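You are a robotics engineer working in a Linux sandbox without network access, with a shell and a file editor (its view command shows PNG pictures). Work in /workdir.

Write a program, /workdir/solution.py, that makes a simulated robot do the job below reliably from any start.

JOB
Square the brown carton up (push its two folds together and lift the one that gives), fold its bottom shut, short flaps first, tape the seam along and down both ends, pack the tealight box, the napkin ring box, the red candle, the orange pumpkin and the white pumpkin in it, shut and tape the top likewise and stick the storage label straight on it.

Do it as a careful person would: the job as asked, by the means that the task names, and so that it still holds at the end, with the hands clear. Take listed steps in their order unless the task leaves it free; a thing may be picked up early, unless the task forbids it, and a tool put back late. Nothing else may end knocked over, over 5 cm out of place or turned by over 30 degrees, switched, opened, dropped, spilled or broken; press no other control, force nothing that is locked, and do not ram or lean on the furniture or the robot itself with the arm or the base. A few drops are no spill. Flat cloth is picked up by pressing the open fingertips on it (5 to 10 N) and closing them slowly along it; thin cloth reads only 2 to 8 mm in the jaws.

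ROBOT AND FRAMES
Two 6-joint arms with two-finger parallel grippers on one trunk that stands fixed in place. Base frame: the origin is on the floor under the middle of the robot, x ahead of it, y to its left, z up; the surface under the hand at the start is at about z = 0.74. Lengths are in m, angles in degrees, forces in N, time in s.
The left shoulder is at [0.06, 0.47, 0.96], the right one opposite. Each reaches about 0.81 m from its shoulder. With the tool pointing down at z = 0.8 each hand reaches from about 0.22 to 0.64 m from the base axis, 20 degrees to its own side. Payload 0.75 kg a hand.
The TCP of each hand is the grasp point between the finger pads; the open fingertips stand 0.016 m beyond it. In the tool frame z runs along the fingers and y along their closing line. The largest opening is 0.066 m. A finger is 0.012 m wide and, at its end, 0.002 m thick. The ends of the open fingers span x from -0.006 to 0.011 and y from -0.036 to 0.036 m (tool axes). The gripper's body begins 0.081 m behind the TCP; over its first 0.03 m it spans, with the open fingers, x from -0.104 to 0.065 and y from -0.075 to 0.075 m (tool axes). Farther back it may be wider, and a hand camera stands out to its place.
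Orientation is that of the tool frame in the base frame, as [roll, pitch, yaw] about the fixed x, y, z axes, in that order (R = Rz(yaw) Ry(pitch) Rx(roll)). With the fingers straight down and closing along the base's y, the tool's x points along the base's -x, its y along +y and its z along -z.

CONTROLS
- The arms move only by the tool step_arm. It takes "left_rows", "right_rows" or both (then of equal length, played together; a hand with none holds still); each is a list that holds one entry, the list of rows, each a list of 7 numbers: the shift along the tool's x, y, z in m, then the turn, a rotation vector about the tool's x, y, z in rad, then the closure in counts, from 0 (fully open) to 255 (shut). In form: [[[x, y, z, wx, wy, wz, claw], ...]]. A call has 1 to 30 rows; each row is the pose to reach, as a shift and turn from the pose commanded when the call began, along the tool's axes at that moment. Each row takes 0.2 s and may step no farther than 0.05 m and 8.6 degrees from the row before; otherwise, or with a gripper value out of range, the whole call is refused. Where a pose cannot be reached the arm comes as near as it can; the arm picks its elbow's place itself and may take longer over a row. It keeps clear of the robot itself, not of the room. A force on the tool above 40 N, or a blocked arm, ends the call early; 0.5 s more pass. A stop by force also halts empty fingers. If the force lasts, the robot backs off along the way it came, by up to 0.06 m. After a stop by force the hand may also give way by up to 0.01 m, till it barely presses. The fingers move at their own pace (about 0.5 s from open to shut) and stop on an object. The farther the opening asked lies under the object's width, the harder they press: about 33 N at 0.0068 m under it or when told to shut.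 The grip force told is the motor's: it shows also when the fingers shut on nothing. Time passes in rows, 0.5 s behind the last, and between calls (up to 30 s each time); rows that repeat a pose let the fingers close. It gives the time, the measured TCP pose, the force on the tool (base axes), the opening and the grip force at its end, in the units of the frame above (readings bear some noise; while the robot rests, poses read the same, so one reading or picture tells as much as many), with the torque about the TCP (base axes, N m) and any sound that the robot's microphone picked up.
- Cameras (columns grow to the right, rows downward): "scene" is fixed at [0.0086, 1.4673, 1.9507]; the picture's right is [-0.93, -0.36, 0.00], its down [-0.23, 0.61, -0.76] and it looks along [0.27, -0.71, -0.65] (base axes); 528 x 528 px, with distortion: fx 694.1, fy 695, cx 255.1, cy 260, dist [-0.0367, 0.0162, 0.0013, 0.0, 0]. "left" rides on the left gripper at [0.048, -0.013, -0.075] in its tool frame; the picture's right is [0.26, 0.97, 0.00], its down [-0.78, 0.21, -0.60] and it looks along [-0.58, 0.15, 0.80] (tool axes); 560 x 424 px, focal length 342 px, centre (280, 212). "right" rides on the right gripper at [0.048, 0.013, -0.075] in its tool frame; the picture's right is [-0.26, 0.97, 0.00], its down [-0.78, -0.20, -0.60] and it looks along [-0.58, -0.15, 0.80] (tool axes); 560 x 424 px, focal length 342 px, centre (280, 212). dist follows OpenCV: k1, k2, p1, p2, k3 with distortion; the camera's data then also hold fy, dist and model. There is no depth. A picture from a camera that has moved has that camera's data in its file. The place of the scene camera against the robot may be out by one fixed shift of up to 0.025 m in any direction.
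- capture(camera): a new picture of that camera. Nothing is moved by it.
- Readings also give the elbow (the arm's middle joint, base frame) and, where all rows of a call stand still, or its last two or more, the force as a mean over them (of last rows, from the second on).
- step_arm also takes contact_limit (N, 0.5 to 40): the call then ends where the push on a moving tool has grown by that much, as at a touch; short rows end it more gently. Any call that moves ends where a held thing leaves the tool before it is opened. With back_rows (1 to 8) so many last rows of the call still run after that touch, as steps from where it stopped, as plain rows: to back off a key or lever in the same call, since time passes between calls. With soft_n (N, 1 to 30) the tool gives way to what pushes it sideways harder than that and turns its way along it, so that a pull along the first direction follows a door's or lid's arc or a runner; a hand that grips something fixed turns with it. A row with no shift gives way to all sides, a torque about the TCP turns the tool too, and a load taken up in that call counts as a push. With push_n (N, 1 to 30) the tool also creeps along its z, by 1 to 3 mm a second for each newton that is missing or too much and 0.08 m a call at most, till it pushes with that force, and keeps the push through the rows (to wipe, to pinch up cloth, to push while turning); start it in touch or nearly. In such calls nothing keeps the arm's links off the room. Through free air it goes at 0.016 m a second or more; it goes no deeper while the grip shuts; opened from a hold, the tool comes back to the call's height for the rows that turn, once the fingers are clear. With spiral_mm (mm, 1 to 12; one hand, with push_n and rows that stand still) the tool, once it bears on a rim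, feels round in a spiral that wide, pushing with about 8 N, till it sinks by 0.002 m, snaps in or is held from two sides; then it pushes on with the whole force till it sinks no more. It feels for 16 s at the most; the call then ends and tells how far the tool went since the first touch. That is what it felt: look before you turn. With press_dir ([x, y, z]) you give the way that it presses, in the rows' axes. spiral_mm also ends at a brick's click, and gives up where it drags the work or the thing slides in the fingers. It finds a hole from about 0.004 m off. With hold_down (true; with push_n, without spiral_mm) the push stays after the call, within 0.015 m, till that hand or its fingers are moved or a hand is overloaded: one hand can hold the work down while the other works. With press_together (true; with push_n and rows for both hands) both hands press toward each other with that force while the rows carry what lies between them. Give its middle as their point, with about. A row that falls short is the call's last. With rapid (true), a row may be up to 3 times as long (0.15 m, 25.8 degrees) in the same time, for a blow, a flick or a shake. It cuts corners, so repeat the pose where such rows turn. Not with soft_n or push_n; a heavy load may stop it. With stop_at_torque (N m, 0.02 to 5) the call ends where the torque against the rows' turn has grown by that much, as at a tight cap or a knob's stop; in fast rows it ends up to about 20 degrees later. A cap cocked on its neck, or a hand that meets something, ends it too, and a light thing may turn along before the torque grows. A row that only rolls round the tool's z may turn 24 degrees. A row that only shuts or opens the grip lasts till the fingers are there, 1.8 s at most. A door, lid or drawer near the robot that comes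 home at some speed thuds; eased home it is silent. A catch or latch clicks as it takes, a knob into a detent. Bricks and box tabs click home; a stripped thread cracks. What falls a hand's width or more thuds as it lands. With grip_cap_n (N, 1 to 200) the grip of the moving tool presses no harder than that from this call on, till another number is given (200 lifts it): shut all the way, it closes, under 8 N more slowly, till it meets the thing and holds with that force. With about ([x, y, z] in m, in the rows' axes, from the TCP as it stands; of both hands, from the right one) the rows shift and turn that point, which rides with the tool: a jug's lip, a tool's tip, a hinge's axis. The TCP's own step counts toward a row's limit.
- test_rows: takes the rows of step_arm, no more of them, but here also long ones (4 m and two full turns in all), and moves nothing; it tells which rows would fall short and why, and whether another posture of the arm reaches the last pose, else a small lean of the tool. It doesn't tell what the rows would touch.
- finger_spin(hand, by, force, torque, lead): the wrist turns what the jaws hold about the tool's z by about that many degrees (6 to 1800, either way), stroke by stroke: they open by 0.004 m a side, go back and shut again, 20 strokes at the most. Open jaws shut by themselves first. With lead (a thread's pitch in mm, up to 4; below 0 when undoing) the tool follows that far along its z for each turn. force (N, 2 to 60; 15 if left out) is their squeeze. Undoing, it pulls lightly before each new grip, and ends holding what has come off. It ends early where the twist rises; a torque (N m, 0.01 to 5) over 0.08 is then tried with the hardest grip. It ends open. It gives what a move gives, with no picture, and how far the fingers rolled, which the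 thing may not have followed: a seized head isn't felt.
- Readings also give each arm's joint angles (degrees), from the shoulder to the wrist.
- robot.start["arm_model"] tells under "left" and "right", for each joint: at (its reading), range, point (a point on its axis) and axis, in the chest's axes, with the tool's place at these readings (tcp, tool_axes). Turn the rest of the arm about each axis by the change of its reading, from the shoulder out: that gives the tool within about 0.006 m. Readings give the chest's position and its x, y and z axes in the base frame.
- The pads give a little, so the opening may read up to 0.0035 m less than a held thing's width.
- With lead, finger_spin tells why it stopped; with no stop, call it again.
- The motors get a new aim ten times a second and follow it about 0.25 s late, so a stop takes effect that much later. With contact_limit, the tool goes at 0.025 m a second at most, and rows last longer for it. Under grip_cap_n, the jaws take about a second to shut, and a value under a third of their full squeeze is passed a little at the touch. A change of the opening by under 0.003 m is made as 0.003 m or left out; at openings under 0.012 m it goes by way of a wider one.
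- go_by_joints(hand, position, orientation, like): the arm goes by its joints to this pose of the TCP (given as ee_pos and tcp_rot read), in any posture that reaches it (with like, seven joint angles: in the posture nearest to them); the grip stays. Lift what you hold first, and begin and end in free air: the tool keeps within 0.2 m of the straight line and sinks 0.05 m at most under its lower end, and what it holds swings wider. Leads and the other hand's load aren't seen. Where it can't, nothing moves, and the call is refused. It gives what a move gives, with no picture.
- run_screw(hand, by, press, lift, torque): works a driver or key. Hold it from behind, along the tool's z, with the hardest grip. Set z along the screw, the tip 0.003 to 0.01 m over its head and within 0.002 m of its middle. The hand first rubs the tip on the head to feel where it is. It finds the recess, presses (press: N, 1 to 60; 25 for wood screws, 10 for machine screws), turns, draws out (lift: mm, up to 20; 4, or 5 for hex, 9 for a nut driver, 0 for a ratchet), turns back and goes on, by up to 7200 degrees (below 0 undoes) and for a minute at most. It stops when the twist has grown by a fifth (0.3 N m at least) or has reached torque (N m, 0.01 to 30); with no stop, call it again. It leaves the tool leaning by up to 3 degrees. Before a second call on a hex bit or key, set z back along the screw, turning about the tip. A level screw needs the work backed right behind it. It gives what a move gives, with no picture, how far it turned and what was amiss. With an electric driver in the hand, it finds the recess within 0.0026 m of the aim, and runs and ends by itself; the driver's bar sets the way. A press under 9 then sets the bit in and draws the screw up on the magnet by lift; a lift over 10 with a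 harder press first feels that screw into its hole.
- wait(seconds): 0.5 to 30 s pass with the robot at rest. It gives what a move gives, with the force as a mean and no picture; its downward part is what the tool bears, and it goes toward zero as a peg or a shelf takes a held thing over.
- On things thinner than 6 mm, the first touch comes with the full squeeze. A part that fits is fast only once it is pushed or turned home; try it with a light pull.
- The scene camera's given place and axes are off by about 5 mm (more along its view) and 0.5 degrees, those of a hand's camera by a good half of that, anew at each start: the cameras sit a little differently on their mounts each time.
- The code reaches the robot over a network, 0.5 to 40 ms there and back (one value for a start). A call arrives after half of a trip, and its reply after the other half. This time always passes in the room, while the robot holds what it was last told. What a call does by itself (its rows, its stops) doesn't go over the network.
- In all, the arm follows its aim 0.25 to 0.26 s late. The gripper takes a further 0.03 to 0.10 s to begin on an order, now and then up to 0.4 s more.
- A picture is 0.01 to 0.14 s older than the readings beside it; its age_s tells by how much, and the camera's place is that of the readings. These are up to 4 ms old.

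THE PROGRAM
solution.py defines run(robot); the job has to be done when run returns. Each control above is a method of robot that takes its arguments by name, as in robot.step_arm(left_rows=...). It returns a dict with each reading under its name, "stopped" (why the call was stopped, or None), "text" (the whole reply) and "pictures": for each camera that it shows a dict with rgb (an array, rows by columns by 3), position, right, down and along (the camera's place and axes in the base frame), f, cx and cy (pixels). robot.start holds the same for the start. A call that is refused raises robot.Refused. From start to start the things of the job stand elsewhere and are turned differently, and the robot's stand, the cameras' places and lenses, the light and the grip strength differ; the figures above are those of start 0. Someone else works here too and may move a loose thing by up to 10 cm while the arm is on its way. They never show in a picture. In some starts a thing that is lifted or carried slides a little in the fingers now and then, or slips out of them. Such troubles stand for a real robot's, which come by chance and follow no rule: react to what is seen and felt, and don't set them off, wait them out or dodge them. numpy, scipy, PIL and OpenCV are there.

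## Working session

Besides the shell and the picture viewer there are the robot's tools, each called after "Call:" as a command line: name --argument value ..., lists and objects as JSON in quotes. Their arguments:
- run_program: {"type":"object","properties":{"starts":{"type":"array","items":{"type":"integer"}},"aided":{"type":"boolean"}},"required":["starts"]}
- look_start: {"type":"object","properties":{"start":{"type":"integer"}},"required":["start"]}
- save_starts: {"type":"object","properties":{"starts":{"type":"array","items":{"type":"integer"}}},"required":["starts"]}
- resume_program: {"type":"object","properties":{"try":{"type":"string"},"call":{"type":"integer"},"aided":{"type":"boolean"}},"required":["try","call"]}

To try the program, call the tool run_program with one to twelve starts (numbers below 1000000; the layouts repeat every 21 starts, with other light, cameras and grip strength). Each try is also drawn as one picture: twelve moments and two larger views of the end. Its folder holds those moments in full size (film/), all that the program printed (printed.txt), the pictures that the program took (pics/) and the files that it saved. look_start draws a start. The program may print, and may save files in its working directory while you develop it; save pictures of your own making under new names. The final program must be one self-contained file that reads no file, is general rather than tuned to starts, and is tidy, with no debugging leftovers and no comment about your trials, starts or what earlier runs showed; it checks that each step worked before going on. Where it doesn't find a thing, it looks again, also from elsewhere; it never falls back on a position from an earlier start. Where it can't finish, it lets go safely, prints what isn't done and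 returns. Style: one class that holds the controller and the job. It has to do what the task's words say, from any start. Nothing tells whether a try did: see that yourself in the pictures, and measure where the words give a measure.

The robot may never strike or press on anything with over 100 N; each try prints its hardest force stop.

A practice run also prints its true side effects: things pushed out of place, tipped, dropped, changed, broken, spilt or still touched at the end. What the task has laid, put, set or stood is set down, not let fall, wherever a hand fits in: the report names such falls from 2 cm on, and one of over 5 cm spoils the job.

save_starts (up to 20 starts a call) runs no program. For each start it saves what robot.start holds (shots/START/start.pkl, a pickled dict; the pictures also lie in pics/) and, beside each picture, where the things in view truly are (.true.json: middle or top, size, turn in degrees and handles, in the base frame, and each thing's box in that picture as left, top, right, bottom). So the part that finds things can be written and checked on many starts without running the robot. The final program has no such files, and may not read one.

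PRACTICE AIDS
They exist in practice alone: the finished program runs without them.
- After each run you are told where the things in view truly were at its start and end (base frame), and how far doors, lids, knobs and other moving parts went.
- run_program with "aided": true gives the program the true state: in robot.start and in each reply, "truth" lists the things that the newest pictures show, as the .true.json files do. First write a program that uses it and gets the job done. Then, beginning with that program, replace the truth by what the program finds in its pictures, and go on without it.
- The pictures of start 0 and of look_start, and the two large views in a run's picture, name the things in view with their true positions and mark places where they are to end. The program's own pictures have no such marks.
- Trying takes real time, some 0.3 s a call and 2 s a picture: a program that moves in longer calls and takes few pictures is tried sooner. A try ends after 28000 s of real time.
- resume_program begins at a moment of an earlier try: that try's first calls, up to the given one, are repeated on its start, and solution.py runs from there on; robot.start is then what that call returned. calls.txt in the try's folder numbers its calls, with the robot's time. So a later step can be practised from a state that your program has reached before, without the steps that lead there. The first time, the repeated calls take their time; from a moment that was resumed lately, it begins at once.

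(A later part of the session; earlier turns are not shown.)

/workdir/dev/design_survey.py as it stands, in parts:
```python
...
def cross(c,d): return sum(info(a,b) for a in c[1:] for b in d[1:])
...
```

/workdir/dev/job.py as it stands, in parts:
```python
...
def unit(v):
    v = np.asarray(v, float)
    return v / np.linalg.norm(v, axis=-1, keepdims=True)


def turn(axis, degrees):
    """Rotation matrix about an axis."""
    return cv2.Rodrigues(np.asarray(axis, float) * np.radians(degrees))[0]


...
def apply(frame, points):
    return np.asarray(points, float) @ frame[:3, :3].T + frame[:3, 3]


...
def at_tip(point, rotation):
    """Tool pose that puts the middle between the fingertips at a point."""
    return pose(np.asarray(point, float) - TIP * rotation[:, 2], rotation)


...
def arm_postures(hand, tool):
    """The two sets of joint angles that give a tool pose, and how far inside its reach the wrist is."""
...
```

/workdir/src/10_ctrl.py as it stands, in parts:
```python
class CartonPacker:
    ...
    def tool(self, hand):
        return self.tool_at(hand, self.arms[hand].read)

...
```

```bash
cd /workdir && ls && ls src dev && cat solution.py
```

```text
dev
pics
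runs
shots
solution.py
src
start0
dev:
__pycache__
ba0.py
ba1.py
build.py
design_survey.py
dry.py
h.py
job.py
kin.py
mont.py
x_long.py
x_stand.py

src:
00_head.py
10_ctrl.py
20_calib.py
30_see.py
import sys; sys.path.insert(0,'/workdir/dev')
from h import *
def run(robot):
    J=Dev(robot,'025_start5/short')
    B=true_box(J)
    def wedge(z,x=0.002): return B@at_tip([x,0,0.052+z],turn(Y,-10)@aim(-Z,Y))
    def far(a,r,y=0.085,up=0):
        a=np.radians(a); p=np.array([0.087-r*np.sin(a)+0.005*np.cos(a),y,0.056+r*np.cos(a)+0.005*np.sin(a)+up])
        return B@at_tip(p,turn(X,-55)@aim(-Z,X))
    def near(a,r,y=-0.05,up=0):
        a=np.radians(a); p=np.array([-0.087+r*np.sin(a)-0.006*np.cos(a),y,0.056+r*np.cos(a)+0.005*np.sin(a)+up])
        return B@at_tip(p,turn(Z,20)@turn(Y,-40)@aim(-Z,Y))
    J.arms['left'].claw=240
    J.move(left=[J.shifted('left',0.05*Z),far(-12,0.075,up=0.05),far(-12,0.075)],right=J.shifted('right',0.04*Z))
    J.move(right=wedge(0.12))
    J.move(right=wedge(0.03),exact=True); J.look('right')
    for z in (0.005,-0.008,-0.018):
        if not J.move(right=wedge(z),speed=0.03): return
        J.st(z,'r')
    for a,r in ((20,0.07),(45,0.065)):
        if not J.move(left=far(a,r),speed=0.04): return
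        J.st(a)
    J.snap()
    J.move(right=wedge(0.12,-0.02),left=far(52,0.065),speed=0.08); J.st('out')
    for a,r in ((70,0.06),(92,0.055)):
        if not J.move(left=far(a,r),speed=0.04): return
        J.st(a,'l')
    J.move(right=[near(-15,0.075,up=0.04),near(-15,0.075)])
    for a,r in ((20,0.07),(45,0.065),(70,0.06),(92,0.055)):
        if not J.move(right=near(a,r),speed=0.04): return
        J.st(a)
    J.note(J.robot.wait(seconds=6)); J.st('held'); J.snap()
    J.move(**{h:J.shifted(h,0.1*Z) for h in HANDS},speed=0.08); J.claw(left=OPEN,right=100); J.look('left'); J.look('right'); J.st('off')
    J.mark('long')
    G=pose([0.34-0.0014,-0.489+0.004,0.769],turn(Z,10))
    H=J.H=pose([0.058,0,0.011],aim(-Z,Y)); RO=np.array([0.243,-0.033,0])
    J.swing(right=J.posture('right',pose([0,0,0.15])@G@H,np.radians(SURVEY[0])))
    J.move(right=G@H,exact=True,speed=0.08); J.claw(right=SHUT)
    J.arms['right'].point=apply(inverse(H),RO); J.arms['right'].load=(0.35,apply(inverse(H),[0.125,0.01,0]))
    J.move(right=J.shifted('right',[-0.03,0,0.25]),speed=0.08)
    B=true_box(J)
    def gun(p,al):
        R=turn(X,-al)@np.column_stack([-Z,-Y,-X]); return B@pose(np.array(p)-R@RO,R)@H
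    q=J.posture('right',gun([0,-0.2,0.03],0)); print(np.degrees(q)); J.swing(right=q)
    def hold(z): return B@pose(rotation=turn(Z,180))@at_tip([0,-0.06,z],turn(X,40)@aim(-Z,-X))
    J.move(left=hold(0.13),exact=True)
    for z in (0.09,0.07,0.063): J.move(left=hold(z),speed=0.03); J.st(z,'l')
    for f in (8,14): J.press(left=-f*Z); J.st(f,'l')
    J.look('left'); J.look('right'); J.snap(); J.st(); print(J.robot.T['red tape gun'])
    J.mark('held')
```

```bash
cd /workdir && cat src/00_head.py src/10_ctrl.py
```

```text
"""Erect, tape, pack, close and label a carton with two arms."""
import itertools
from types import SimpleNamespace

import cv2
import numpy as np
from scipy import ndimage, optimize
from scipy.spatial.transform import Rotation

HANDS = ("left", "right")
SIDE = {"left": -1.0, "right": 1.0}
TABLE = 0.74
X, Y, Z = np.eye(3)

# The arms: links, joint ranges and how their soft servos trail a command.
SHOULDER = {"left": np.array([0.06, 0.47, 0.96]), "right": np.array([0.06, -0.47, 0.96])}
UPPER_ARM = np.array([0.0595, 0.0, 0.3])
FOREARM = 0.3
WRIST_TO_TCP = 0.1997
TIP = 0.016
JOINT_RANGE = np.radians([[-175, 175], [-104, 70], [2, 178], [-175, 175], [-105, 126], [-175, 175]])
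STIFFNESS = np.array([43.0, 265.0, 227.0, 78.0, 37.0, 10.4])
SAG_PER_NM = np.radians([0.0, 0.149, 0.156, 0.65, 0.3, 2.8])
FRICTION = np.radians([0.1, 0.116, 0.42, 0.12, 0.19, 0.2])
FRICTION_PER_NM = np.radians([0.0, 0.093, 0.0, 0.0, 0.0, 0.0])
ROW_TIME = 0.2
OPEN, SHUT = 0, 255

# Joint angles (degrees) from which each hand looks over the table.
SURVEY = [(20, 5, 95, 0, 95, 20), (0, 15, 100, 65, 75, 20), (25, 30, 50, 50, 70, 105), (45, 10, 65, 10, 85, 140),
          (45, 10, 90, -25, 115, -35), (30, 25, 60, -35, 100, -55), (50, 15, 80, -55, 55, -100),
          (35, -10, 120, -50, 75, -80), (35, -15, 105, 5, 105, -10)]


class Unfinished(Exception):
    """A step of the job could not be done."""


def unit(v):
    v = np.asarray(v, float)
    return v / np.linalg.norm(v, axis=-1, keepdims=True)


def turn(axis, degrees):
    """Rotation matrix about an axis."""
    return cv2.Rodrigues(np.asarray(axis, float) * np.radians(degrees))[0]


def pose(position=(0, 0, 0), rotation=None):
    out = np.eye(4)
    out[:3, 3] = position
    if rotation is not None:
        out[:3, :3] = rotation
    return out


def inverse(frame):
    return pose(-frame[:3, :3].T @ frame[:3, 3], frame[:3, :3].T)


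def apply(frame, points):
    return np.asarray(points, float) @ frame[:3, :3].T + frame[:3, 3]


def rotvec(rotation):
    return Rotation.from_matrix(rotation).as_rotvec()


def blend(a, b, share):
    """The pose a share of the way from a to b."""
    swing = cv2.Rodrigues(rotvec(a[:3, :3].T @ b[:3, :3]) * share)[0]
    return pose(a[:3, 3] + share * (b[:3, 3] - a[:3, 3]), a[:3, :3] @ swing)


def gap(a, b):
    """Distance (m) and angle (degrees) between two poses."""
    return (np.linalg.norm(a[:3, 3] - b[:3, 3]),
            np.degrees(np.linalg.norm(rotvec(a[:3, :3].T @ b[:3, :3]))))


def aim(along, jaws):
    """Tool rotation with the fingers along one direction and closing as nearly as can be along another."""
    z = unit(along)
    x = unit(np.cross(jaws, z))
    return np.column_stack([x, np.cross(z, x), z])


def at_tip(point, rotation):
    """Tool pose that puts the middle between the fingertips at a point."""
    return pose(np.asarray(point, float) - TIP * rotation[:, 2], rotation)


def arm_chain(hand, q):
    """Points and axes of the six joints, and the tool's pose."""
    s, deg = SIDE[hand], np.degrees(q)
    r1 = turn(Z, s * deg[0])
    r2 = r1 @ turn(Y, deg[1])
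    r3 = r2 @ turn(Y, deg[2])
    r4 = r3 @ turn(Z, s * deg[3])
    r5 = r4 @ turn(Y, deg[4])
    shoulder = SHOULDER[hand]
    elbow = shoulder + r2 @ UPPER_ARM
    wrist = elbow + FOREARM * r3[:, 2]
    points = np.array([shoulder, shoulder, elbow, wrist, wrist, wrist])
    axes = np.array([s * Z, r1[:, 1], r1[:, 1], s * r3[:, 2], r4[:, 1], s * r5[:, 2]])
    return points, axes, pose(wrist + WRIST_TO_TCP * r5[:, 2], r5 @ turn(Z, s * deg[5]))


def arm_postures(hand, tool):
    """The two sets of joint angles that give a tool pose, and how far inside its reach the wrist is."""
    s = SIDE[hand]
    w = tool[:3, 3] - WRIST_TO_TCP * tool[:3, 2] - SHOULDER[hand]
    upper, crook = np.linalg.norm(UPPER_ARM), np.arctan2(UPPER_ARM[0], UPPER_ARM[2])
    bend = np.arccos(np.clip((w @ w - upper ** 2 - FOREARM ** 2) / (2 * upper * FOREARM), -1, 1))
    q1 = np.arctan2(w[1], w[0])
    q2 = (np.arctan2(np.hypot(w[0], w[1]), w[2]) - crook
          - np.arctan2(FOREARM * np.sin(bend), upper + FOREARM * np.cos(bend)))
    q3 = bend + crook
    rest = (turn(Z, np.degrees(q1)) @ turn(Y, np.degrees(q2 + q3))).T @ tool[:3, :3]
    postures = []
    for flip in (1, -1):
        q4 = np.arctan2(flip * rest[1, 2], flip * rest[0, 2])
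        q5 = flip * np.arccos(np.clip(rest[2, 2], -1, 1))
        roll = (turn(Z, np.degrees(q4)) @ turn(Y, np.degrees(q5))).T @ rest
        postures.append(np.array([s * q1, q2, q3, s * q4, q5, s * np.arctan2(roll[1, 0], roll[0, 0])]))
    return postures, upper + FOREARM - np.linalg.norm(w)


def nearest_posture(hand, tool, near):
    postures, spare = arm_postures(hand, tool)
    return min(postures, key=lambda q: np.abs(q - near).sum()), spare


def in_range(q, margin=0.0):
    return bool((q > JOINT_RANGE[:, 0] + margin).all() and (q < JOINT_RANGE[:, 1] - margin).all())


def levers(hand, q, point):
    """How a point of the tool moves with each joint."""
    points, axes, tool = arm_chain(hand, q)
    return np.cross(axes, apply(tool, point) - points)


def weight_torques(hand, q, load=None):
    """Torque of the links' weight, and of a load (mass, place in the tool frame), at each joint."""
    points, axes, tool = arm_chain(hand, q)
    masses = [(0.79, points[1] + 0.69 * (points[2] - points[1]), 2),
              (0.73, points[2] + 0.625 * (points[3] - points[2]), 3),
              (0.75, apply(tool, [-0.008, 0.0, -0.105]), 6)]
    if load is not None:
        masses.append((load[0], apply(tool, load[1]), 6))
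    torques = np.zeros(6)
    for mass, place, joints in masses:
        lever = place - points[:joints]
        torques[:joints] += 9.81 * mass * (axes[:joints, 1] * lever[:, 0] - axes[:joints, 0] * lever[:, 1])
    return torques


def camera_mount(hand):
    """Nominal pose of a hand's camera in its tool frame."""
    s = SIDE[hand]
    return pose([0.048, 0.0136 * s, -0.0748], aim([-0.5768, -0.1525 * s, 0.8025], [-0.7757, -0.2057 * s, -0.5966]))


def small_motion(shift, swing):
    return pose(shift, cv2.Rodrigues(np.asarray(swing, float))[0])


def project(view, points):
    """Pixels at which points show in a view, and their depths."""
    local = apply(inverse(view.frame), points)
    depth = local[..., 2]
    flat = local[..., :2] / np.maximum(depth, 1e-3)[..., None]
    return flat * view.f + view.centre, depth


def sight(view, pixels):
    """Unit rays through pixels, in the camera's axes."""
    flat = (np.asarray(pixels, float) - view.centre) / view.f
    return unit(np.concatenate([flat, np.ones_like(flat[..., :1])], axis=-1))


def on_level(view, pixels, height):
    """Where the rays through pixels meet a level plane."""
    rays = sight(view, pixels) @ view.frame[:3, :3].T
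    return view.frame[:3, 3] + rays * ((height - view.frame[2, 3]) / rays[..., 2:])


class CartonPacker:
    """Drives the two arms through the job."""

    def __init__(self, robot):
        self.robot = robot
        self.arms = {}
        for hand in HANDS:
            q = np.radians(np.delete(robot.start[f"{hand}_joint angles"], 2))
            self.arms[hand] = SimpleNamespace(
                read=q, goal=q, asked=q, sent=None, lean=np.zeros(6), trim=np.zeros(6), claw=OPEN, load=None,
                push=np.zeros(3), point=TIP * Z,
                offsets=np.zeros(6), base=np.eye(4), mount=camera_mount(hand), width=0.066, force=np.zeros(3))
        self.note(robot.start)

    # ---------------------------------------------------------------- the controller

    def note(self, reply):
        """Take over the readings of a reply."""
        self.reply = reply
        for hand, arm in self.arms.items():
            rotation = Rotation.from_euler("xyz", reply[f"{hand}_tcp_rot"], degrees=True).as_matrix()
            told = np.radians(np.delete(reply[f"{hand}_joint angles"], 2))
            fine = nearest_posture(hand, pose(reply[f"{hand}_ee_pos"], rotation), told)[0]
            arm.read = fine if np.abs(fine - told).max() < 0.004 else told
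            arm.width = reply[f"{hand}_width"]
            arm.force = np.array(reply[f"{hand}_force"])
        return reply

    def tool_at(self, hand, q):
        """True pose of the tool at these joint readings."""
        arm = self.arms[hand]
        return arm.base @ arm_chain(hand, q + arm.offsets)[2]

    def tool(self, hand):
        return self.tool_at(hand, self.arms[hand].read)

    def goal(self, hand):
        return self.tool_at(hand, self.arms[hand].goal)

    def postures(self, hand, tool, margin=0.03):
        """Joint readings at which the tool truly has a pose."""
        arm = self.arms[hand]
        postures, spare = arm_postures(hand, inverse(arm.base) @ tool)
        return [q - arm.offsets for q in postures if spare > 0.002 and in_range(q - arm.offsets, margin)]

    def posture(self, hand, tool, near=None):
        near = self.arms[hand].goal if near is None else near
        found = self.postures(hand, tool, 0.01)
        if not found:
            raise Unfinished(f"the {hand} hand cannot reach {np.round(tool[:3, 3], 3)}")
        return min(found, key=lambda q: np.abs(q - near).sum())

    def command(self, hand, q):
        """The pose to ask for so that the soft joints, with their sag and friction, arrive at q."""
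        arm = self.arms[hand]
        arm.lean = np.clip(arm.lean + (q - arm.goal) / np.radians(0.08), -1, 1)
        arm.goal = q
        torques = weight_torques(hand, q, arm.load)
        lead = (FRICTION + FRICTION_PER_NM * np.abs(torques)) * arm.lean - SAG_PER_NM * torques
        lead += levers(hand, q, arm.point) @ arm.push / STIFFNESS
        arm.asked = q + lead + arm.trim
        return arm_chain(hand, arm.asked)[2]

    def jump(self, hand, q):
        """Go to a posture by an absolute command, which also pins down what the robot was last told."""
        arm = self.arms[hand]
        arm.trim = np.zeros(6)
        asked = self.command(hand, q)
        self.note(self.robot.go_by_joints(
            hand=hand, position=asked[:3, 3].tolist(), like=np.degrees(np.insert(q, 2, 0)).tolist(),
            orientation=Rotation.from_matrix(asked[:3, :3]).as_euler("xyz", degrees=True).tolist()))
        arm.sent = asked

    def play(self, tracks, pushes=None, **options):
        """Run joint tracks (hand -> postures, one a row) together; tell whether they ran to their end.

        pushes gives the forces that hands are to exert by the last row, and from then on.
        """
        count = max(len(track) for track in tracks.values())
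        ramps = {hand: np.linspace(self.arms[hand].push, (pushes or {}).get(hand, self.arms[hand].push), count + 1)
                 for hand in tracks}
        for first in range(0, count, 30):
            rows = {}
            for hand, track in tracks.items():
                arm = self.arms[hand]
                origin = inverse(arm.sent)
                rows[f"{hand}_rows"] = [[]]
                for k in range(first, min(first + 30, count)):
                    arm.push = ramps[hand][k + 1]
                    arm.sent = self.command(hand, track[min(k, len(track) - 1)])
                    step = origin @ arm.sent
                    rows[f"{hand}_rows"][0].append([*step[:3, 3].tolist(), *rotvec(step[:3, :3]).tolist(), arm.claw])
            reply = self.note(self.robot.step_arm(**rows, rapid=True, **options))
            if reply["stopped"]:
                for hand in tracks:
                    arm = self.arms[hand]
                    arm.goal, arm.lean, arm.push = arm.read, np.zeros(6), np.zeros(3)
                    arm.asked, arm.sent = arm.read, arm_chain(hand, arm.read)[2]
                return False
        return True

    def track(self, paths, speed, spin):
        """Joint tracks that lead the tools along straight lines through their poses, in step with each other."""
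        last = {hand: self.goal(hand) for hand in paths}
        tracks = {hand: [self.arms[hand].goal] for hand in paths}
        for k in range(max(len(path) for path in paths.values())):
            ends = {hand: path[min(k, len(path) - 1)] for hand, path in paths.items()}
            time = ROW_TIME
            for hand, end in ends.items():
                distance, angle = gap(last[hand], end)
                swing = np.degrees(np.abs(self.posture(hand, end, tracks[hand][-1]) - tracks[hand][-1]).max())
                time = max(time, distance / speed, angle / spin, swing / 80)
            rows = int(np.ceil(time / ROW_TIME - 1e-6))
            for hand, end in ends.items():
                for row in range(1, rows + 1):
                    q = self.posture(hand, blend(last[hand], end, row / rows), tracks[hand][-1])
                    if np.abs(q - tracks[hand][-1]).max() > 1.0:
                        raise Unfinished(f"the {hand} wrist cannot follow the way to {np.round(end[:3, 3], 3)}")
                    tracks[hand].append(q)
            last = ends
        return {hand: track[1:] for hand, track in tracks.items()}

    def move(self, speed=0.15, spin=50, exact=False, pushes=None, **paths):
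        """Move hands through true tool poses, as in move(left=pose, right=[pose, pose])."""
        paths = {hand: [path] if isinstance(path, np.ndarray) else list(path) for hand, path in paths.items()}
        done = self.play(self.track(paths, speed, spin), pushes)
        if done and exact:
            self.settle(*paths)
        return done

    def swing(self, **postures):
        """Move hands through free air by turning their joints evenly to these postures."""
        rows = 1
        for hand, q in postures.items():
            self.arms[hand].trim = np.zeros(6)
            change = np.abs(q - self.arms[hand].goal)
            rows = max(rows, change.sum() / 0.33, change @ [0.6, 0.6, 0.4, 0.15, 0.2, 0.0] / 0.08)
        shares = np.linspace(0, 1, int(np.ceil(rows)) + 1)[1:, None]
        return self.play({hand: self.arms[hand].goal + shares * (q - self.arms[hand].goal)
                          for hand, q in postures.items()})

    def settle(self, *hands, tolerance=0.0015):
        """In free air, trim the command till the tools are where they are meant to be."""
        for _ in range(3):
            off = [hand for hand in hands if gap(self.tool(hand), self.goal(hand))[0] > tolerance]
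            if not off:
                return
            for hand in off:
                arm = self.arms[hand]
                error = arm.goal - arm.read
                arm.trim = arm.trim + np.clip(error, -0.03, 0.03)
                arm.lean = np.clip(arm.lean + error / np.radians(0.15), -1, 1)
            self.play({hand: [self.arms[hand].goal] for hand in off})

    def claw(self, rows=3, cap=None, **closures):
        """Set grippers, as in claw(left=SHUT)."""
        for hand, closure in closures.items():
            self.arms[hand].claw = float(closure)
        options = {} if cap is None else {"grip_cap_n": cap}
        self.play({hand: [self.arms[hand].goal] * rows for hand in closures}, **options)

    def press(self, rows=3, **forces):
        """Change the forces that hands exert where they are, as in press(left=-5 * Z)."""
        return self.play({hand: [self.arms[hand].goal] * rows for hand in forces}, forces)

    def felt(self, hand):
        """Force on a hand's working point, from how far its joints are pushed off their command."""
        arm = self.arms[hand]
        torques = weight_torques(hand, arm.read, arm.load)
        doubt = FRICTION + FRICTION_PER_NM * np.abs(torques)
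        off = (arm.read - arm.asked - SAG_PER_NM * torques) / doubt
        give = levers(hand, arm.read, arm.point) / (STIFFNESS * doubt)[:, None]
        return np.linalg.solve(give.T @ give + np.eye(3) / 15 ** 2, give.T @ off)

    def shifted(self, hand, shift):
        return pose(shift) @ self.goal(hand)
```

```bash
cd /workdir && cat dev/h.py dev/dry.py dev/build.py dev/mont.py
```

```text
import sys, os, pickle, time
sys.path.insert(0,'/workdir/dev')
from job import *
np.set_printoptions(precision=4,suppress=True,linewidth=200)
DRY=[]
class Proxy:
    def __init__(s,r): s.r=r; s.n=0; s.start=r.start; s.Refused=r.Refused; s.T={}; s.fresh=set(); s.up(r.start)
    def up(s,x):
        s.fresh=set()
        for t in x.get('truth',[]) or []:
            n=t['name'].replace('brown carton ',''); s.T[n]=t; s.fresh.add(n)
    def __getattr__(s,k):
        f=getattr(s.r,k)
        def g(**a):
            x=f(**a); s.n+=1; s.up(x)
            extra=[l for l in x['text'].split('\n') if not l.startswith(('time:','left_','right_','chest','taken','stops so far','stopped in')) and 'joints allow' not in l]
            if x.get('stopped') or extra: print(f'[{s.n}] !! {k}',x.get('stopped'),extra)
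            return x
        return g
class Dev(CartonPacker):
    def __init__(self,robot,state=None):
        if state is None: super().__init__(Proxy(robot))
        else:
            d=pickle.load(open(state if state[0]=='/' else '/workdir/runs/'+state+'.pkl','rb')); n=d.pop('_n'); T=d.pop('_T')
            self.__dict__.update(d); self.robot=Proxy(robot); self.robot.n=n; self.robot.T={**T,**self.robot.T}
            fresh=CartonPacker(robot) if 'left_joint angles' in robot.start else None
            for h in HANDS:
                for k,v in fresh.arms[h].__dict__.items(): self.arms[h].__dict__.setdefault(k,v)
            for k,v in fresh.__dict__.items(): self.__dict__.setdefault(k,v)
            if 'time' in robot.start: print('resumed',n,self.reply['time'],robot.start['time'])
        os.makedirs('v',exist_ok=True)
    def say(self,*a): print(f'[{self.robot.n} {self.reply["time"]:.0f}s]',*[round(float(x),4) if isinstance(x,(float,np.floating)) else x for x in a],flush=True)
    def note(self,reply):
        super().note(reply)
        with open('log.pk','ab') as f: pickle.dump({h:(self.robot.n,reply['time'],a.sent,a.read,a.goal,a.push,np.array(reply[h+'_force']),np.array(reply[h+'_moment']),a.width) for h,a in self.arms.items()},f)
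        return reply
    def mark(self,name):
        self.note(self.robot.wait(seconds=0.5))
        d={k:v for k,v in self.__dict__.items() if k!='robot'}; d['_n']=self.robot.n; d['_T']=self.robot.T
        pickle.dump(d,open(name+'.pkl','wb')); self.say('MARK',name)
    def look(self,hand,tag=''):
        v=super().look(hand); v.truth={k:self.robot.T[k] for k in self.robot.fresh}; v.tools={h:self.tool(h) for h in HANDS}; v.n=self.robot.n
        pickle.dump(v,open(f'v/{self.robot.n:04d}_{hand}{tag}.pkl','wb')); cv2.imwrite(f'v/{self.robot.n:04d}_{hand}{tag}.jpg',v.rgb[...,::-1])
        return v
    def snap(self,tag=''):
        p=self.robot.capture(camera='scene')['pictures']['scene']; cv2.imwrite(f'v/{self.robot.n:04d}_scene{tag}.jpg',p['rgb'][...,::-1])
    def st(self,tag='',hands='lr'):
        T=self.robot.T; F=self.robot.fresh
        a=' '.join(''.join(w[0] for w in n.split())+f'={T[n]["now"]:.1f}' for n in sorted(F) if 'now' in T[n] and abs(T[n]['now'])>0.6 and n!='back wall' and not(n=='left wall' and 'right wall' in F))
        c=T['brown carton'] if 'brown carton' in F else None
        self.say(tag,a,'C(%d %d %d y%d t%d)'%(*np.round(np.array(c['centre'])*1e3),c['yaw'],c['tilt']) if c else '',*['|%s e%d,%d,%d F%.1f,%.1f,%.0f w%.1f'%(h[0],*np.round((self.tool(h)-self.goal(h))[:3,3]*1e3),*self.felt(h),self.arms[h].width*1e3) for h in HANDS if h[0] in hands])

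def readlog(run):
    out=[]
    with open(f'/workdir/runs/{run}/log.pk','rb') as f:
        while True:
            try: out.append(pickle.load(f))
            except EOFError: return out
def true_box(J,off=(-0.001,0.005,0)):
    T=J.robot.T; l,r=np.array(T['left wall']['centre']),np.array(T['right wall']['centre']); d=l-r
    return pose((l+r)/2+off,turn(Z,np.degrees(np.arctan2(-d[0],d[1]))))
"""dry run of solution.py on a kinematic fake robot"""
import sys,os,pickle,runpy,io,contextlib
sys.path.insert(0,'/workdir/dev')
import build; build.write()
import h
from h import *
class Fake:
    class Refused(Exception): pass
    def __init__(s): s.start=pickle.load(open('/workdir/shots/5/start.pkl','rb')); s.J=None; s.t=0
    def rep(s):
        d=dict(time=s.t,stopped=None,text='time:')
        for k,a in s.J.arms.items():
            T=arm_chain(k,a.goal)[2]
            d.update({k+'_ee_pos':T[:3,3],k+'_tcp_rot':Rotation.from_matrix(T[:3,:3]).as_euler('xyz',degrees=True),k+'_joint angles':np.degrees(np.insert(a.goal,2,0)),k+'_width':0.066*(1-a.claw/255),k+'_force':np.zeros(3),k+'_moment':np.zeros(3)})
        return d
    def step_arm(s,**k):
        for n,r in k.items():
            if n.endswith('_rows') and n!='back_rows':
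                r=np.array(r[0]); P=[np.eye(4)]+[small_motion(x[:3],x[3:6]) for x in r]; m=len(r)
                g=np.array([gap(a,b) for a,b in zip(P,P[1:])]).max(0)
                assert g[0]<.15 and g[1]<25.8,g
        s.t+=0.2*m+.5; return s.rep()
    def wait(s,seconds): s.t+=seconds; return s.rep()
    def go_by_joints(s,**k): return s.rep()
    def capture(s,camera): return dict(text='taken',stopped=None,pictures=s.start['pictures'])
R=Fake(); init=Dev.__init__
def i2(self,*a): R.J=self; init(self,*a)
Dev.__init__=i2; h.DRY.append(1)
os.makedirs('/tmp/dry',exist_ok=True); os.chdir('/tmp/dry'); os.system('rm -rf /tmp/dry/*')
out=io.StringIO()
try:
    with contextlib.redirect_stdout(out): runpy.run_path('/workdir/solution.py')['run'](R)
    print('dry ok',round(R.t))
finally:
    if '-v' in sys.argv: print(out.getvalue())
import glob
def source():
    return ''.join(open(f).read() for f in sorted(glob.glob('/workdir/src/*.py')))
def write():
    open('/workdir/dev/job.py','w').write(source())
if __name__=='__main__': write()
#!/usr/bin/env python3
"""mont.py [-c cols] [-s scale] [-g gamma] files... -> /tmp/a.png"""
import sys, argparse
from PIL import Image, ImageDraw
ap=argparse.ArgumentParser(); ap.add_argument('-c',type=int,default=3); ap.add_argument('-s',type=float,default=1); ap.add_argument('-g',type=float,default=0.7); ap.add_argument('-o',default='/tmp/a.png'); ap.add_argument('-b',default=None); ap.add_argument('f',nargs='+')
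a=ap.parse_args()
ims=[Image.open(f).convert('RGB') for f in a.f]
if a.b: ims=[i.crop(tuple(map(int,a.b.split(',')))) for i in ims]
ims=[i.resize((int(i.width*a.s),int(i.height*a.s)),Image.LANCZOS).point(lambda v:min(255,int(255*(v/255)**a.g))) for i in ims]
w=max(i.width for i in ims); h=max(i.height for i in ims); c=min(a.c,len(ims))
W=Image.new('RGB',(w*c,h*((len(ims)+c-1)//c)))
d=ImageDraw.Draw(W)
for k,i in enumerate(ims):
    W.paste(i,((k%c)*w,(k//c)*h)); p=a.f[k].split('/'); d.text(((k%c)*w+3,(k//c)*h+2),(p[-3][4:]+' ' if len(p)>2 else '')+p[-1][:-4],fill=(0,255,255))
W.save(a.o)
```

```bash
cd /workdir && cat src/20_calib.py src/30_see.py; ls runs/026_start5 runs/026_start5/film; cat shots/5/*scene.true.json | head -c 6000
```

```text
    # ---------------------------------------------------------------- cameras and calibration

    def look(self, hand):
        """A picture from a hand's camera, with the camera's true pose."""
        shot = self.robot.capture(camera=hand)["pictures"][hand]
        arm = self.arms[hand]
        told = pose(shot["position"], aim(shot["along"], shot["down"])) @ inverse(camera_mount(hand))
        q = nearest_posture(hand, told, arm.read)[0]
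        view = SimpleNamespace(hand=hand, q=q if np.abs(q - arm.read).max() < 0.03 else arm.read,
                               rgb=np.asarray(shot["rgb"], np.uint8), f=shot["f"],
                               centre=np.array([shot["cx"], shot["cy"]]) - 0.5)
        view.frame = self.tool_at(hand, view.q) @ arm.mount
        view.clear = self.past_fingers(view, arm.width)
        return view

    @staticmethod
    def past_fingers(view, width):
        """The part of a hand's picture that its own fingers leave free."""
        hidden = np.zeros(view.rgb.shape[:2], np.uint8)
        for outline in ([(0, 262), (162, 156), (182, 188), (135, 424), (0, 424)],
                        [(378, 100), (560, 110), (560, 424), (520, 424), (378, 140)]):
            cv2.fillPoly(hidden, [np.array(outline)], 1)
        return (hidden if view.hand == "right" else hidden[:, ::-1]) == 0

    @staticmethod
    def tie_points(views):
        """Pairs of rays to the same spot from two views: (first view, second view, first ray, second ray)."""
        sift = cv2.SIFT_create(1500, contrastThreshold=0.012, enable_precise_upscale=True)
        spots = []
        for view in views:
            grey = cv2.cvtColor((255 * (view.rgb / 255) ** 0.6).astype(np.uint8), cv2.COLOR_RGB2GRAY)
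            keys, marks = sift.detectAndCompute(grey, view.clear.astype(np.uint8))
            spots.append(None if len(keys) < 20 else
                         (sight(view, [key.pt for key in keys]), np.sqrt(marks / marks.sum(1, keepdims=True))))
        ties = []
        for i, j in itertools.combinations(range(len(views)), 2):
            base = views[j].frame[:3, 3] - views[i].frame[:3, 3]
            if spots[i] is None or spots[j] is None or np.linalg.norm(base) < 0.04:
                continue
            unlike = np.sqrt(np.maximum(2 - 2 * spots[i][1] @ spots[j][1].T, 0))
            best, two = unlike.argmin(1), np.partition(unlike, 1, axis=1)
            sure = (two[:, 0] < 0.8 * two[:, 1]) & (unlike.argmin(0)[best] == np.arange(len(best)))
            a, b = spots[i][0][sure], spots[j][0][best[sure]]
            near = np.abs(np.cross(a @ views[i].frame[:3, :3].T, b @ views[j].frame[:3, :3].T) @ unit(base)) < 0.17
            a, b = a[near], b[near]
            if len(a) < 12:
                continue
            agree = cv2.findEssentialMat(a[:, :2] / a[:, 2:], b[:, :2] / b[:, 2:], np.eye(3),
                                         cv2.RANSAC, 0.999, 1.0 / views[i].f)[1]
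            if agree is not None and agree.sum() >= 12:
                ties += [(i, j, a[k], b[k]) for k in np.flatnonzero(agree)]
        return [np.array(column) for column in zip(*ties)]

    def set_calibration(self, values):
        for hand, v in zip(HANDS, values.reshape(2, -1)):
            arm = self.arms[hand]
            arm.offsets = v[:6]
            arm.mount = pose(v[6:9]) @ camera_mount(hand) @ small_motion(np.zeros(3), v[9:12])
            arm.base = pose(SHOULDER[hand]) @ small_motion(v[12:15], [v[15], v[16], 0]) @ pose(-SHOULDER[hand])

    def calibrate(self, views):
        """Fit joint offsets and camera mounts so that all views agree on the spots that they share."""
        ties = self.tie_points(views)
        if not ties or len(ties[0]) < 300:
            return False
        first, second, ray_a, ray_b = ties
        spread = np.tile(np.r_[np.radians([0.7, 0.4, 0.4, 3, 3, 3]), [0.002] * 3, np.radians([0.25] * 3),
                               [0.003] * 3, np.radians([0.2] * 2)], 2)

        def misses(values):
            self.set_calibration(values)
            frames = np.array([self.tool_at(v.hand, v.q) @ self.arms[v.hand].mount for v in views])
            a = np.einsum("nij,nj->ni", frames[first, :3, :3], ray_a)
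            b = np.einsum("nij,nj->ni", frames[second, :3, :3], ray_b)
            base = unit(frames[second, :3, 3] - frames[first, :3, 3])
            scale = np.sqrt(2 - (a * base).sum(1) ** 2 - (b * base).sum(1) ** 2)
            return (np.cross(a, b) * base).sum(1) / scale * views[0].f

        x = np.zeros(len(spread))
        for step in range(16):
            miss = misses(x * spread)
            slope = np.column_stack([(misses((x + 1e-4 * e) * spread) - miss) / 1e-4 for e in np.eye(len(x))])
            width = max(0.5, 25 * 0.6 ** step)
            weight = 0.5 / (1 + (miss / width) ** 2) ** 2 / width ** 2
            x -= np.linalg.solve(slope.T @ (slope * weight[:, None]) + np.eye(len(x)), slope.T @ (weight * miss) + x)
        miss = misses(x * spread)
        for view in views:
            view.frame = self.tool_at(view.hand, view.q) @ self.arms[view.hand].mount
        self.say("calibration", len(miss), np.median(np.abs(miss)), x.reshape(2, -1))
        return np.median(np.abs(miss)) < 0.5

    def survey(self):
        """Look over the table with both hands, in postures that bring out the errors of all joints."""
        views = []
        for hand in HANDS:
            self.jump(hand, np.radians(SURVEY[0]))
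        for postures in zip(SURVEY, SURVEY[:1] + SURVEY[:0:-1]):
            self.swing(**{hand: np.radians(q) for hand, q in zip(HANDS, postures)})
            self.note(self.robot.wait(seconds=0.5))
            views += [self.look(hand) for hand in HANDS]
        if not self.calibrate(views):
            raise Unfinished("the arms could not be calibrated")
        return views

    # ---------------------------------------------------------------- finding things

    @staticmethod
    def top_view(views, frame, half, step):
        """What the views show on a frame's xy plane, averaged: rows along y, columns along x."""
        xs, ys = np.meshgrid(np.arange(-half[0], half[0] + step / 2, step), np.arange(-half[1], half[1] + step / 2, step))
        points = apply(frame, np.stack([xs, ys, np.zeros_like(xs)], -1))
        total, weights = 0, 1e-9
        for view in views:
            pixels, depth = project(view, points)
            pixels = np.clip(pixels, -9, 2000).astype(np.float32)
            inside = np.minimum(cv2.distanceTransform(np.pad(view.clear, 1).astype(np.uint8), cv2.DIST_L2, 3), 30)
            rays = points - view.frame[:3, 3]
            sharpness = np.abs(rays @ frame[:3, 2]) / np.linalg.norm(rays, axis=-1) ** 2
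            weight = (cv2.remap(inside[1:-1, 1:-1], pixels, None, cv2.INTER_LINEAR) * (depth > 0) * sharpness ** 4)[..., None]
            colour = np.log(view.rgb.astype(np.float32) + 6)
            total = total + weight * cv2.remap(colour, pixels, None, cv2.INTER_LINEAR, borderMode=cv2.BORDER_REPLICATE)
            weights = weights + weight
        return (total / weights).astype(np.float32), points

    def find_flat_carton(self, views):
        """Frame of the lower long wall, found by the two slots between the upper flaps."""
        picture, points = self.top_view(views, pose([0.45, 0.0, TABLE + 0.013]), (0.36, 0.4), 0.001)
        grey = picture.mean(-1)
        dark = np.minimum(cv2.morphologyEx(cv2.GaussianBlur(grey, (0, 0), 0.8), cv2.MORPH_BLACKHAT, np.ones((11, 1))), 0.5)
        best = (-np.inf, None)
        for yaw in np.arange(-35, 35, 0.5):
            xs, ys = np.meshgrid(np.arange(-150, 151), np.arange(-150, 151))
            local = np.stack([xs, ys, 0 * xs], -1) @ turn(Z, yaw)
            along, across = np.abs(local[..., 0]), np.abs(local[..., 1])
            shape = np.clip(2.5 - across, 0, 1) * ((along < 150) * (2.0 * ((along > 55) & (along < 137)) - 1))
            score = cv2.filter2D(dark, -1, shape.astype(np.float32))
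            row, column = np.unravel_index(score.argmax(), score.shape)
            if score.max() > best[0]:
                best = (score.max(), pose([*points[row, column, :2], TABLE], turn(Z, yaw)) @ pose([0, 0.05, 0]))
        self.say("flat carton", best[0], best[1][:2, 3], np.degrees(rotvec(best[1][:3, :3]))[2])
        return best[1]

runs/026_start5:
calls.txt
film
film.png
log.pk
printed.txt
solution.py
v

runs/026_start5/film:
00_113s.png
01_120s.png
02_120s.png
03_126s.png
04_135s.png
05_135s.png
06_142s.png
07_142s.png
08_168s.png
09_178s.png
10_178s.png
11_179s.pngcat: 'shots/5/*scene.true.json': No such file or directory
```

View /workdir/start0/pics/000_scene.png

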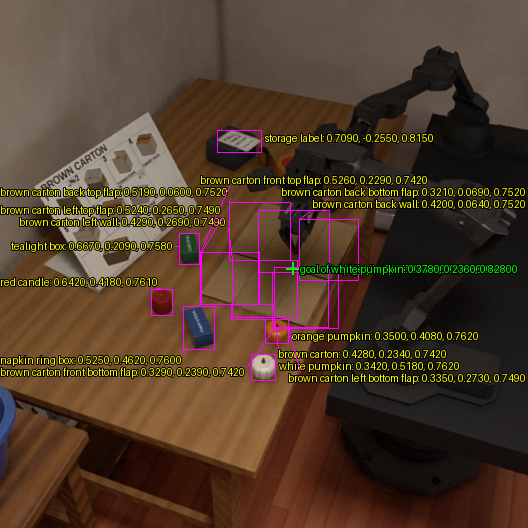

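```bash
cd /workdir && sed -i "s/J.shifted('left',0.05\*Z)/J.shifted('left',[-0.02,0.05,0.03])/; s/right=J.shifted('right',0.04\*Z))/right=J.shifted('right',[0,-0.02,0.03]))/" solution.py && python3 dev/dry.py 2>&1 | tail -8
```

```text
    done = self.play(self.track(paths, speed, spin), pushes)
                     ~~~~~~~~~~^^^^^^^^^^^^^^^^^^^^
  File "/workdir/dev/job.py", line 299, in track
    swing = np.degrees(np.abs(self.posture(hand, end, tracks[hand][-1]) - tracks[hand][-1]).max())
                              ~~~~~~~~~~~~^^^^^^^^^^^^^^^^^^^^^^^^^^^^^
  File "/workdir/dev/job.py", line 238, in posture
    raise Unfinished(f"the {hand} hand cannot reach {np.round(tool[:3, 3], 3)}")
job.Unfinished: the left hand cannot reach [0.546 0.035 1.068]
```

```bash
cd /workdir && sed -i "s/at_tip(p,turn(X,-55)@aim(-Z,X))/at_tip(p,turn(Z,8)@turn(X,-58)@aim(-Z,X))/; s/far(-12,0.075,up=0.05)/far(-12,0.075,up=0.035)/" solution.py && python3 dev/dry.py 2>&1 | tail -3
```

```text
  File "/workdir/dev/job.py", line 238, in posture
    raise Unfinished(f"the {hand} hand cannot reach {np.round(tool[:3, 3], 3)}")
job.Unfinished: the right hand cannot reach [ 0.43  -0.053  1.069]
```

```bash
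cd /workdir && cat >> src/10_ctrl.py <<'EOF'
    def leaned(self, hand, tool):
        """A pose with the same fingertip place, leaned toward the shoulder as far as it takes to reach it."""
        tip = apply(tool, TIP * Z)
        axis = unit(np.cross(tool[:3, 2], tip - SHOULDER[hand]))
        for angle in range(0, 60, 2):
            leaning = at_tip(tip, turn(axis, angle) @ tool[:3, :3])
            if arm_postures(hand, leaning)[1] > 0.015:
                break
        return leaning

EOF
sed -i "s/def wedge(z,x=0.002): return B@at_tip(\[x,0,0.052+z\],turn(Y,-10)@aim(-Z,Y))/def wedge(z,x=0.002): return J.leaned('right',B@at_tip([x,0,0.052+z],turn(Y,-10)@aim(-Z,Y)))/" solution.py && python3 dev/dry.py 2>&1 | tail -3
```

```text
dry ok 55
```

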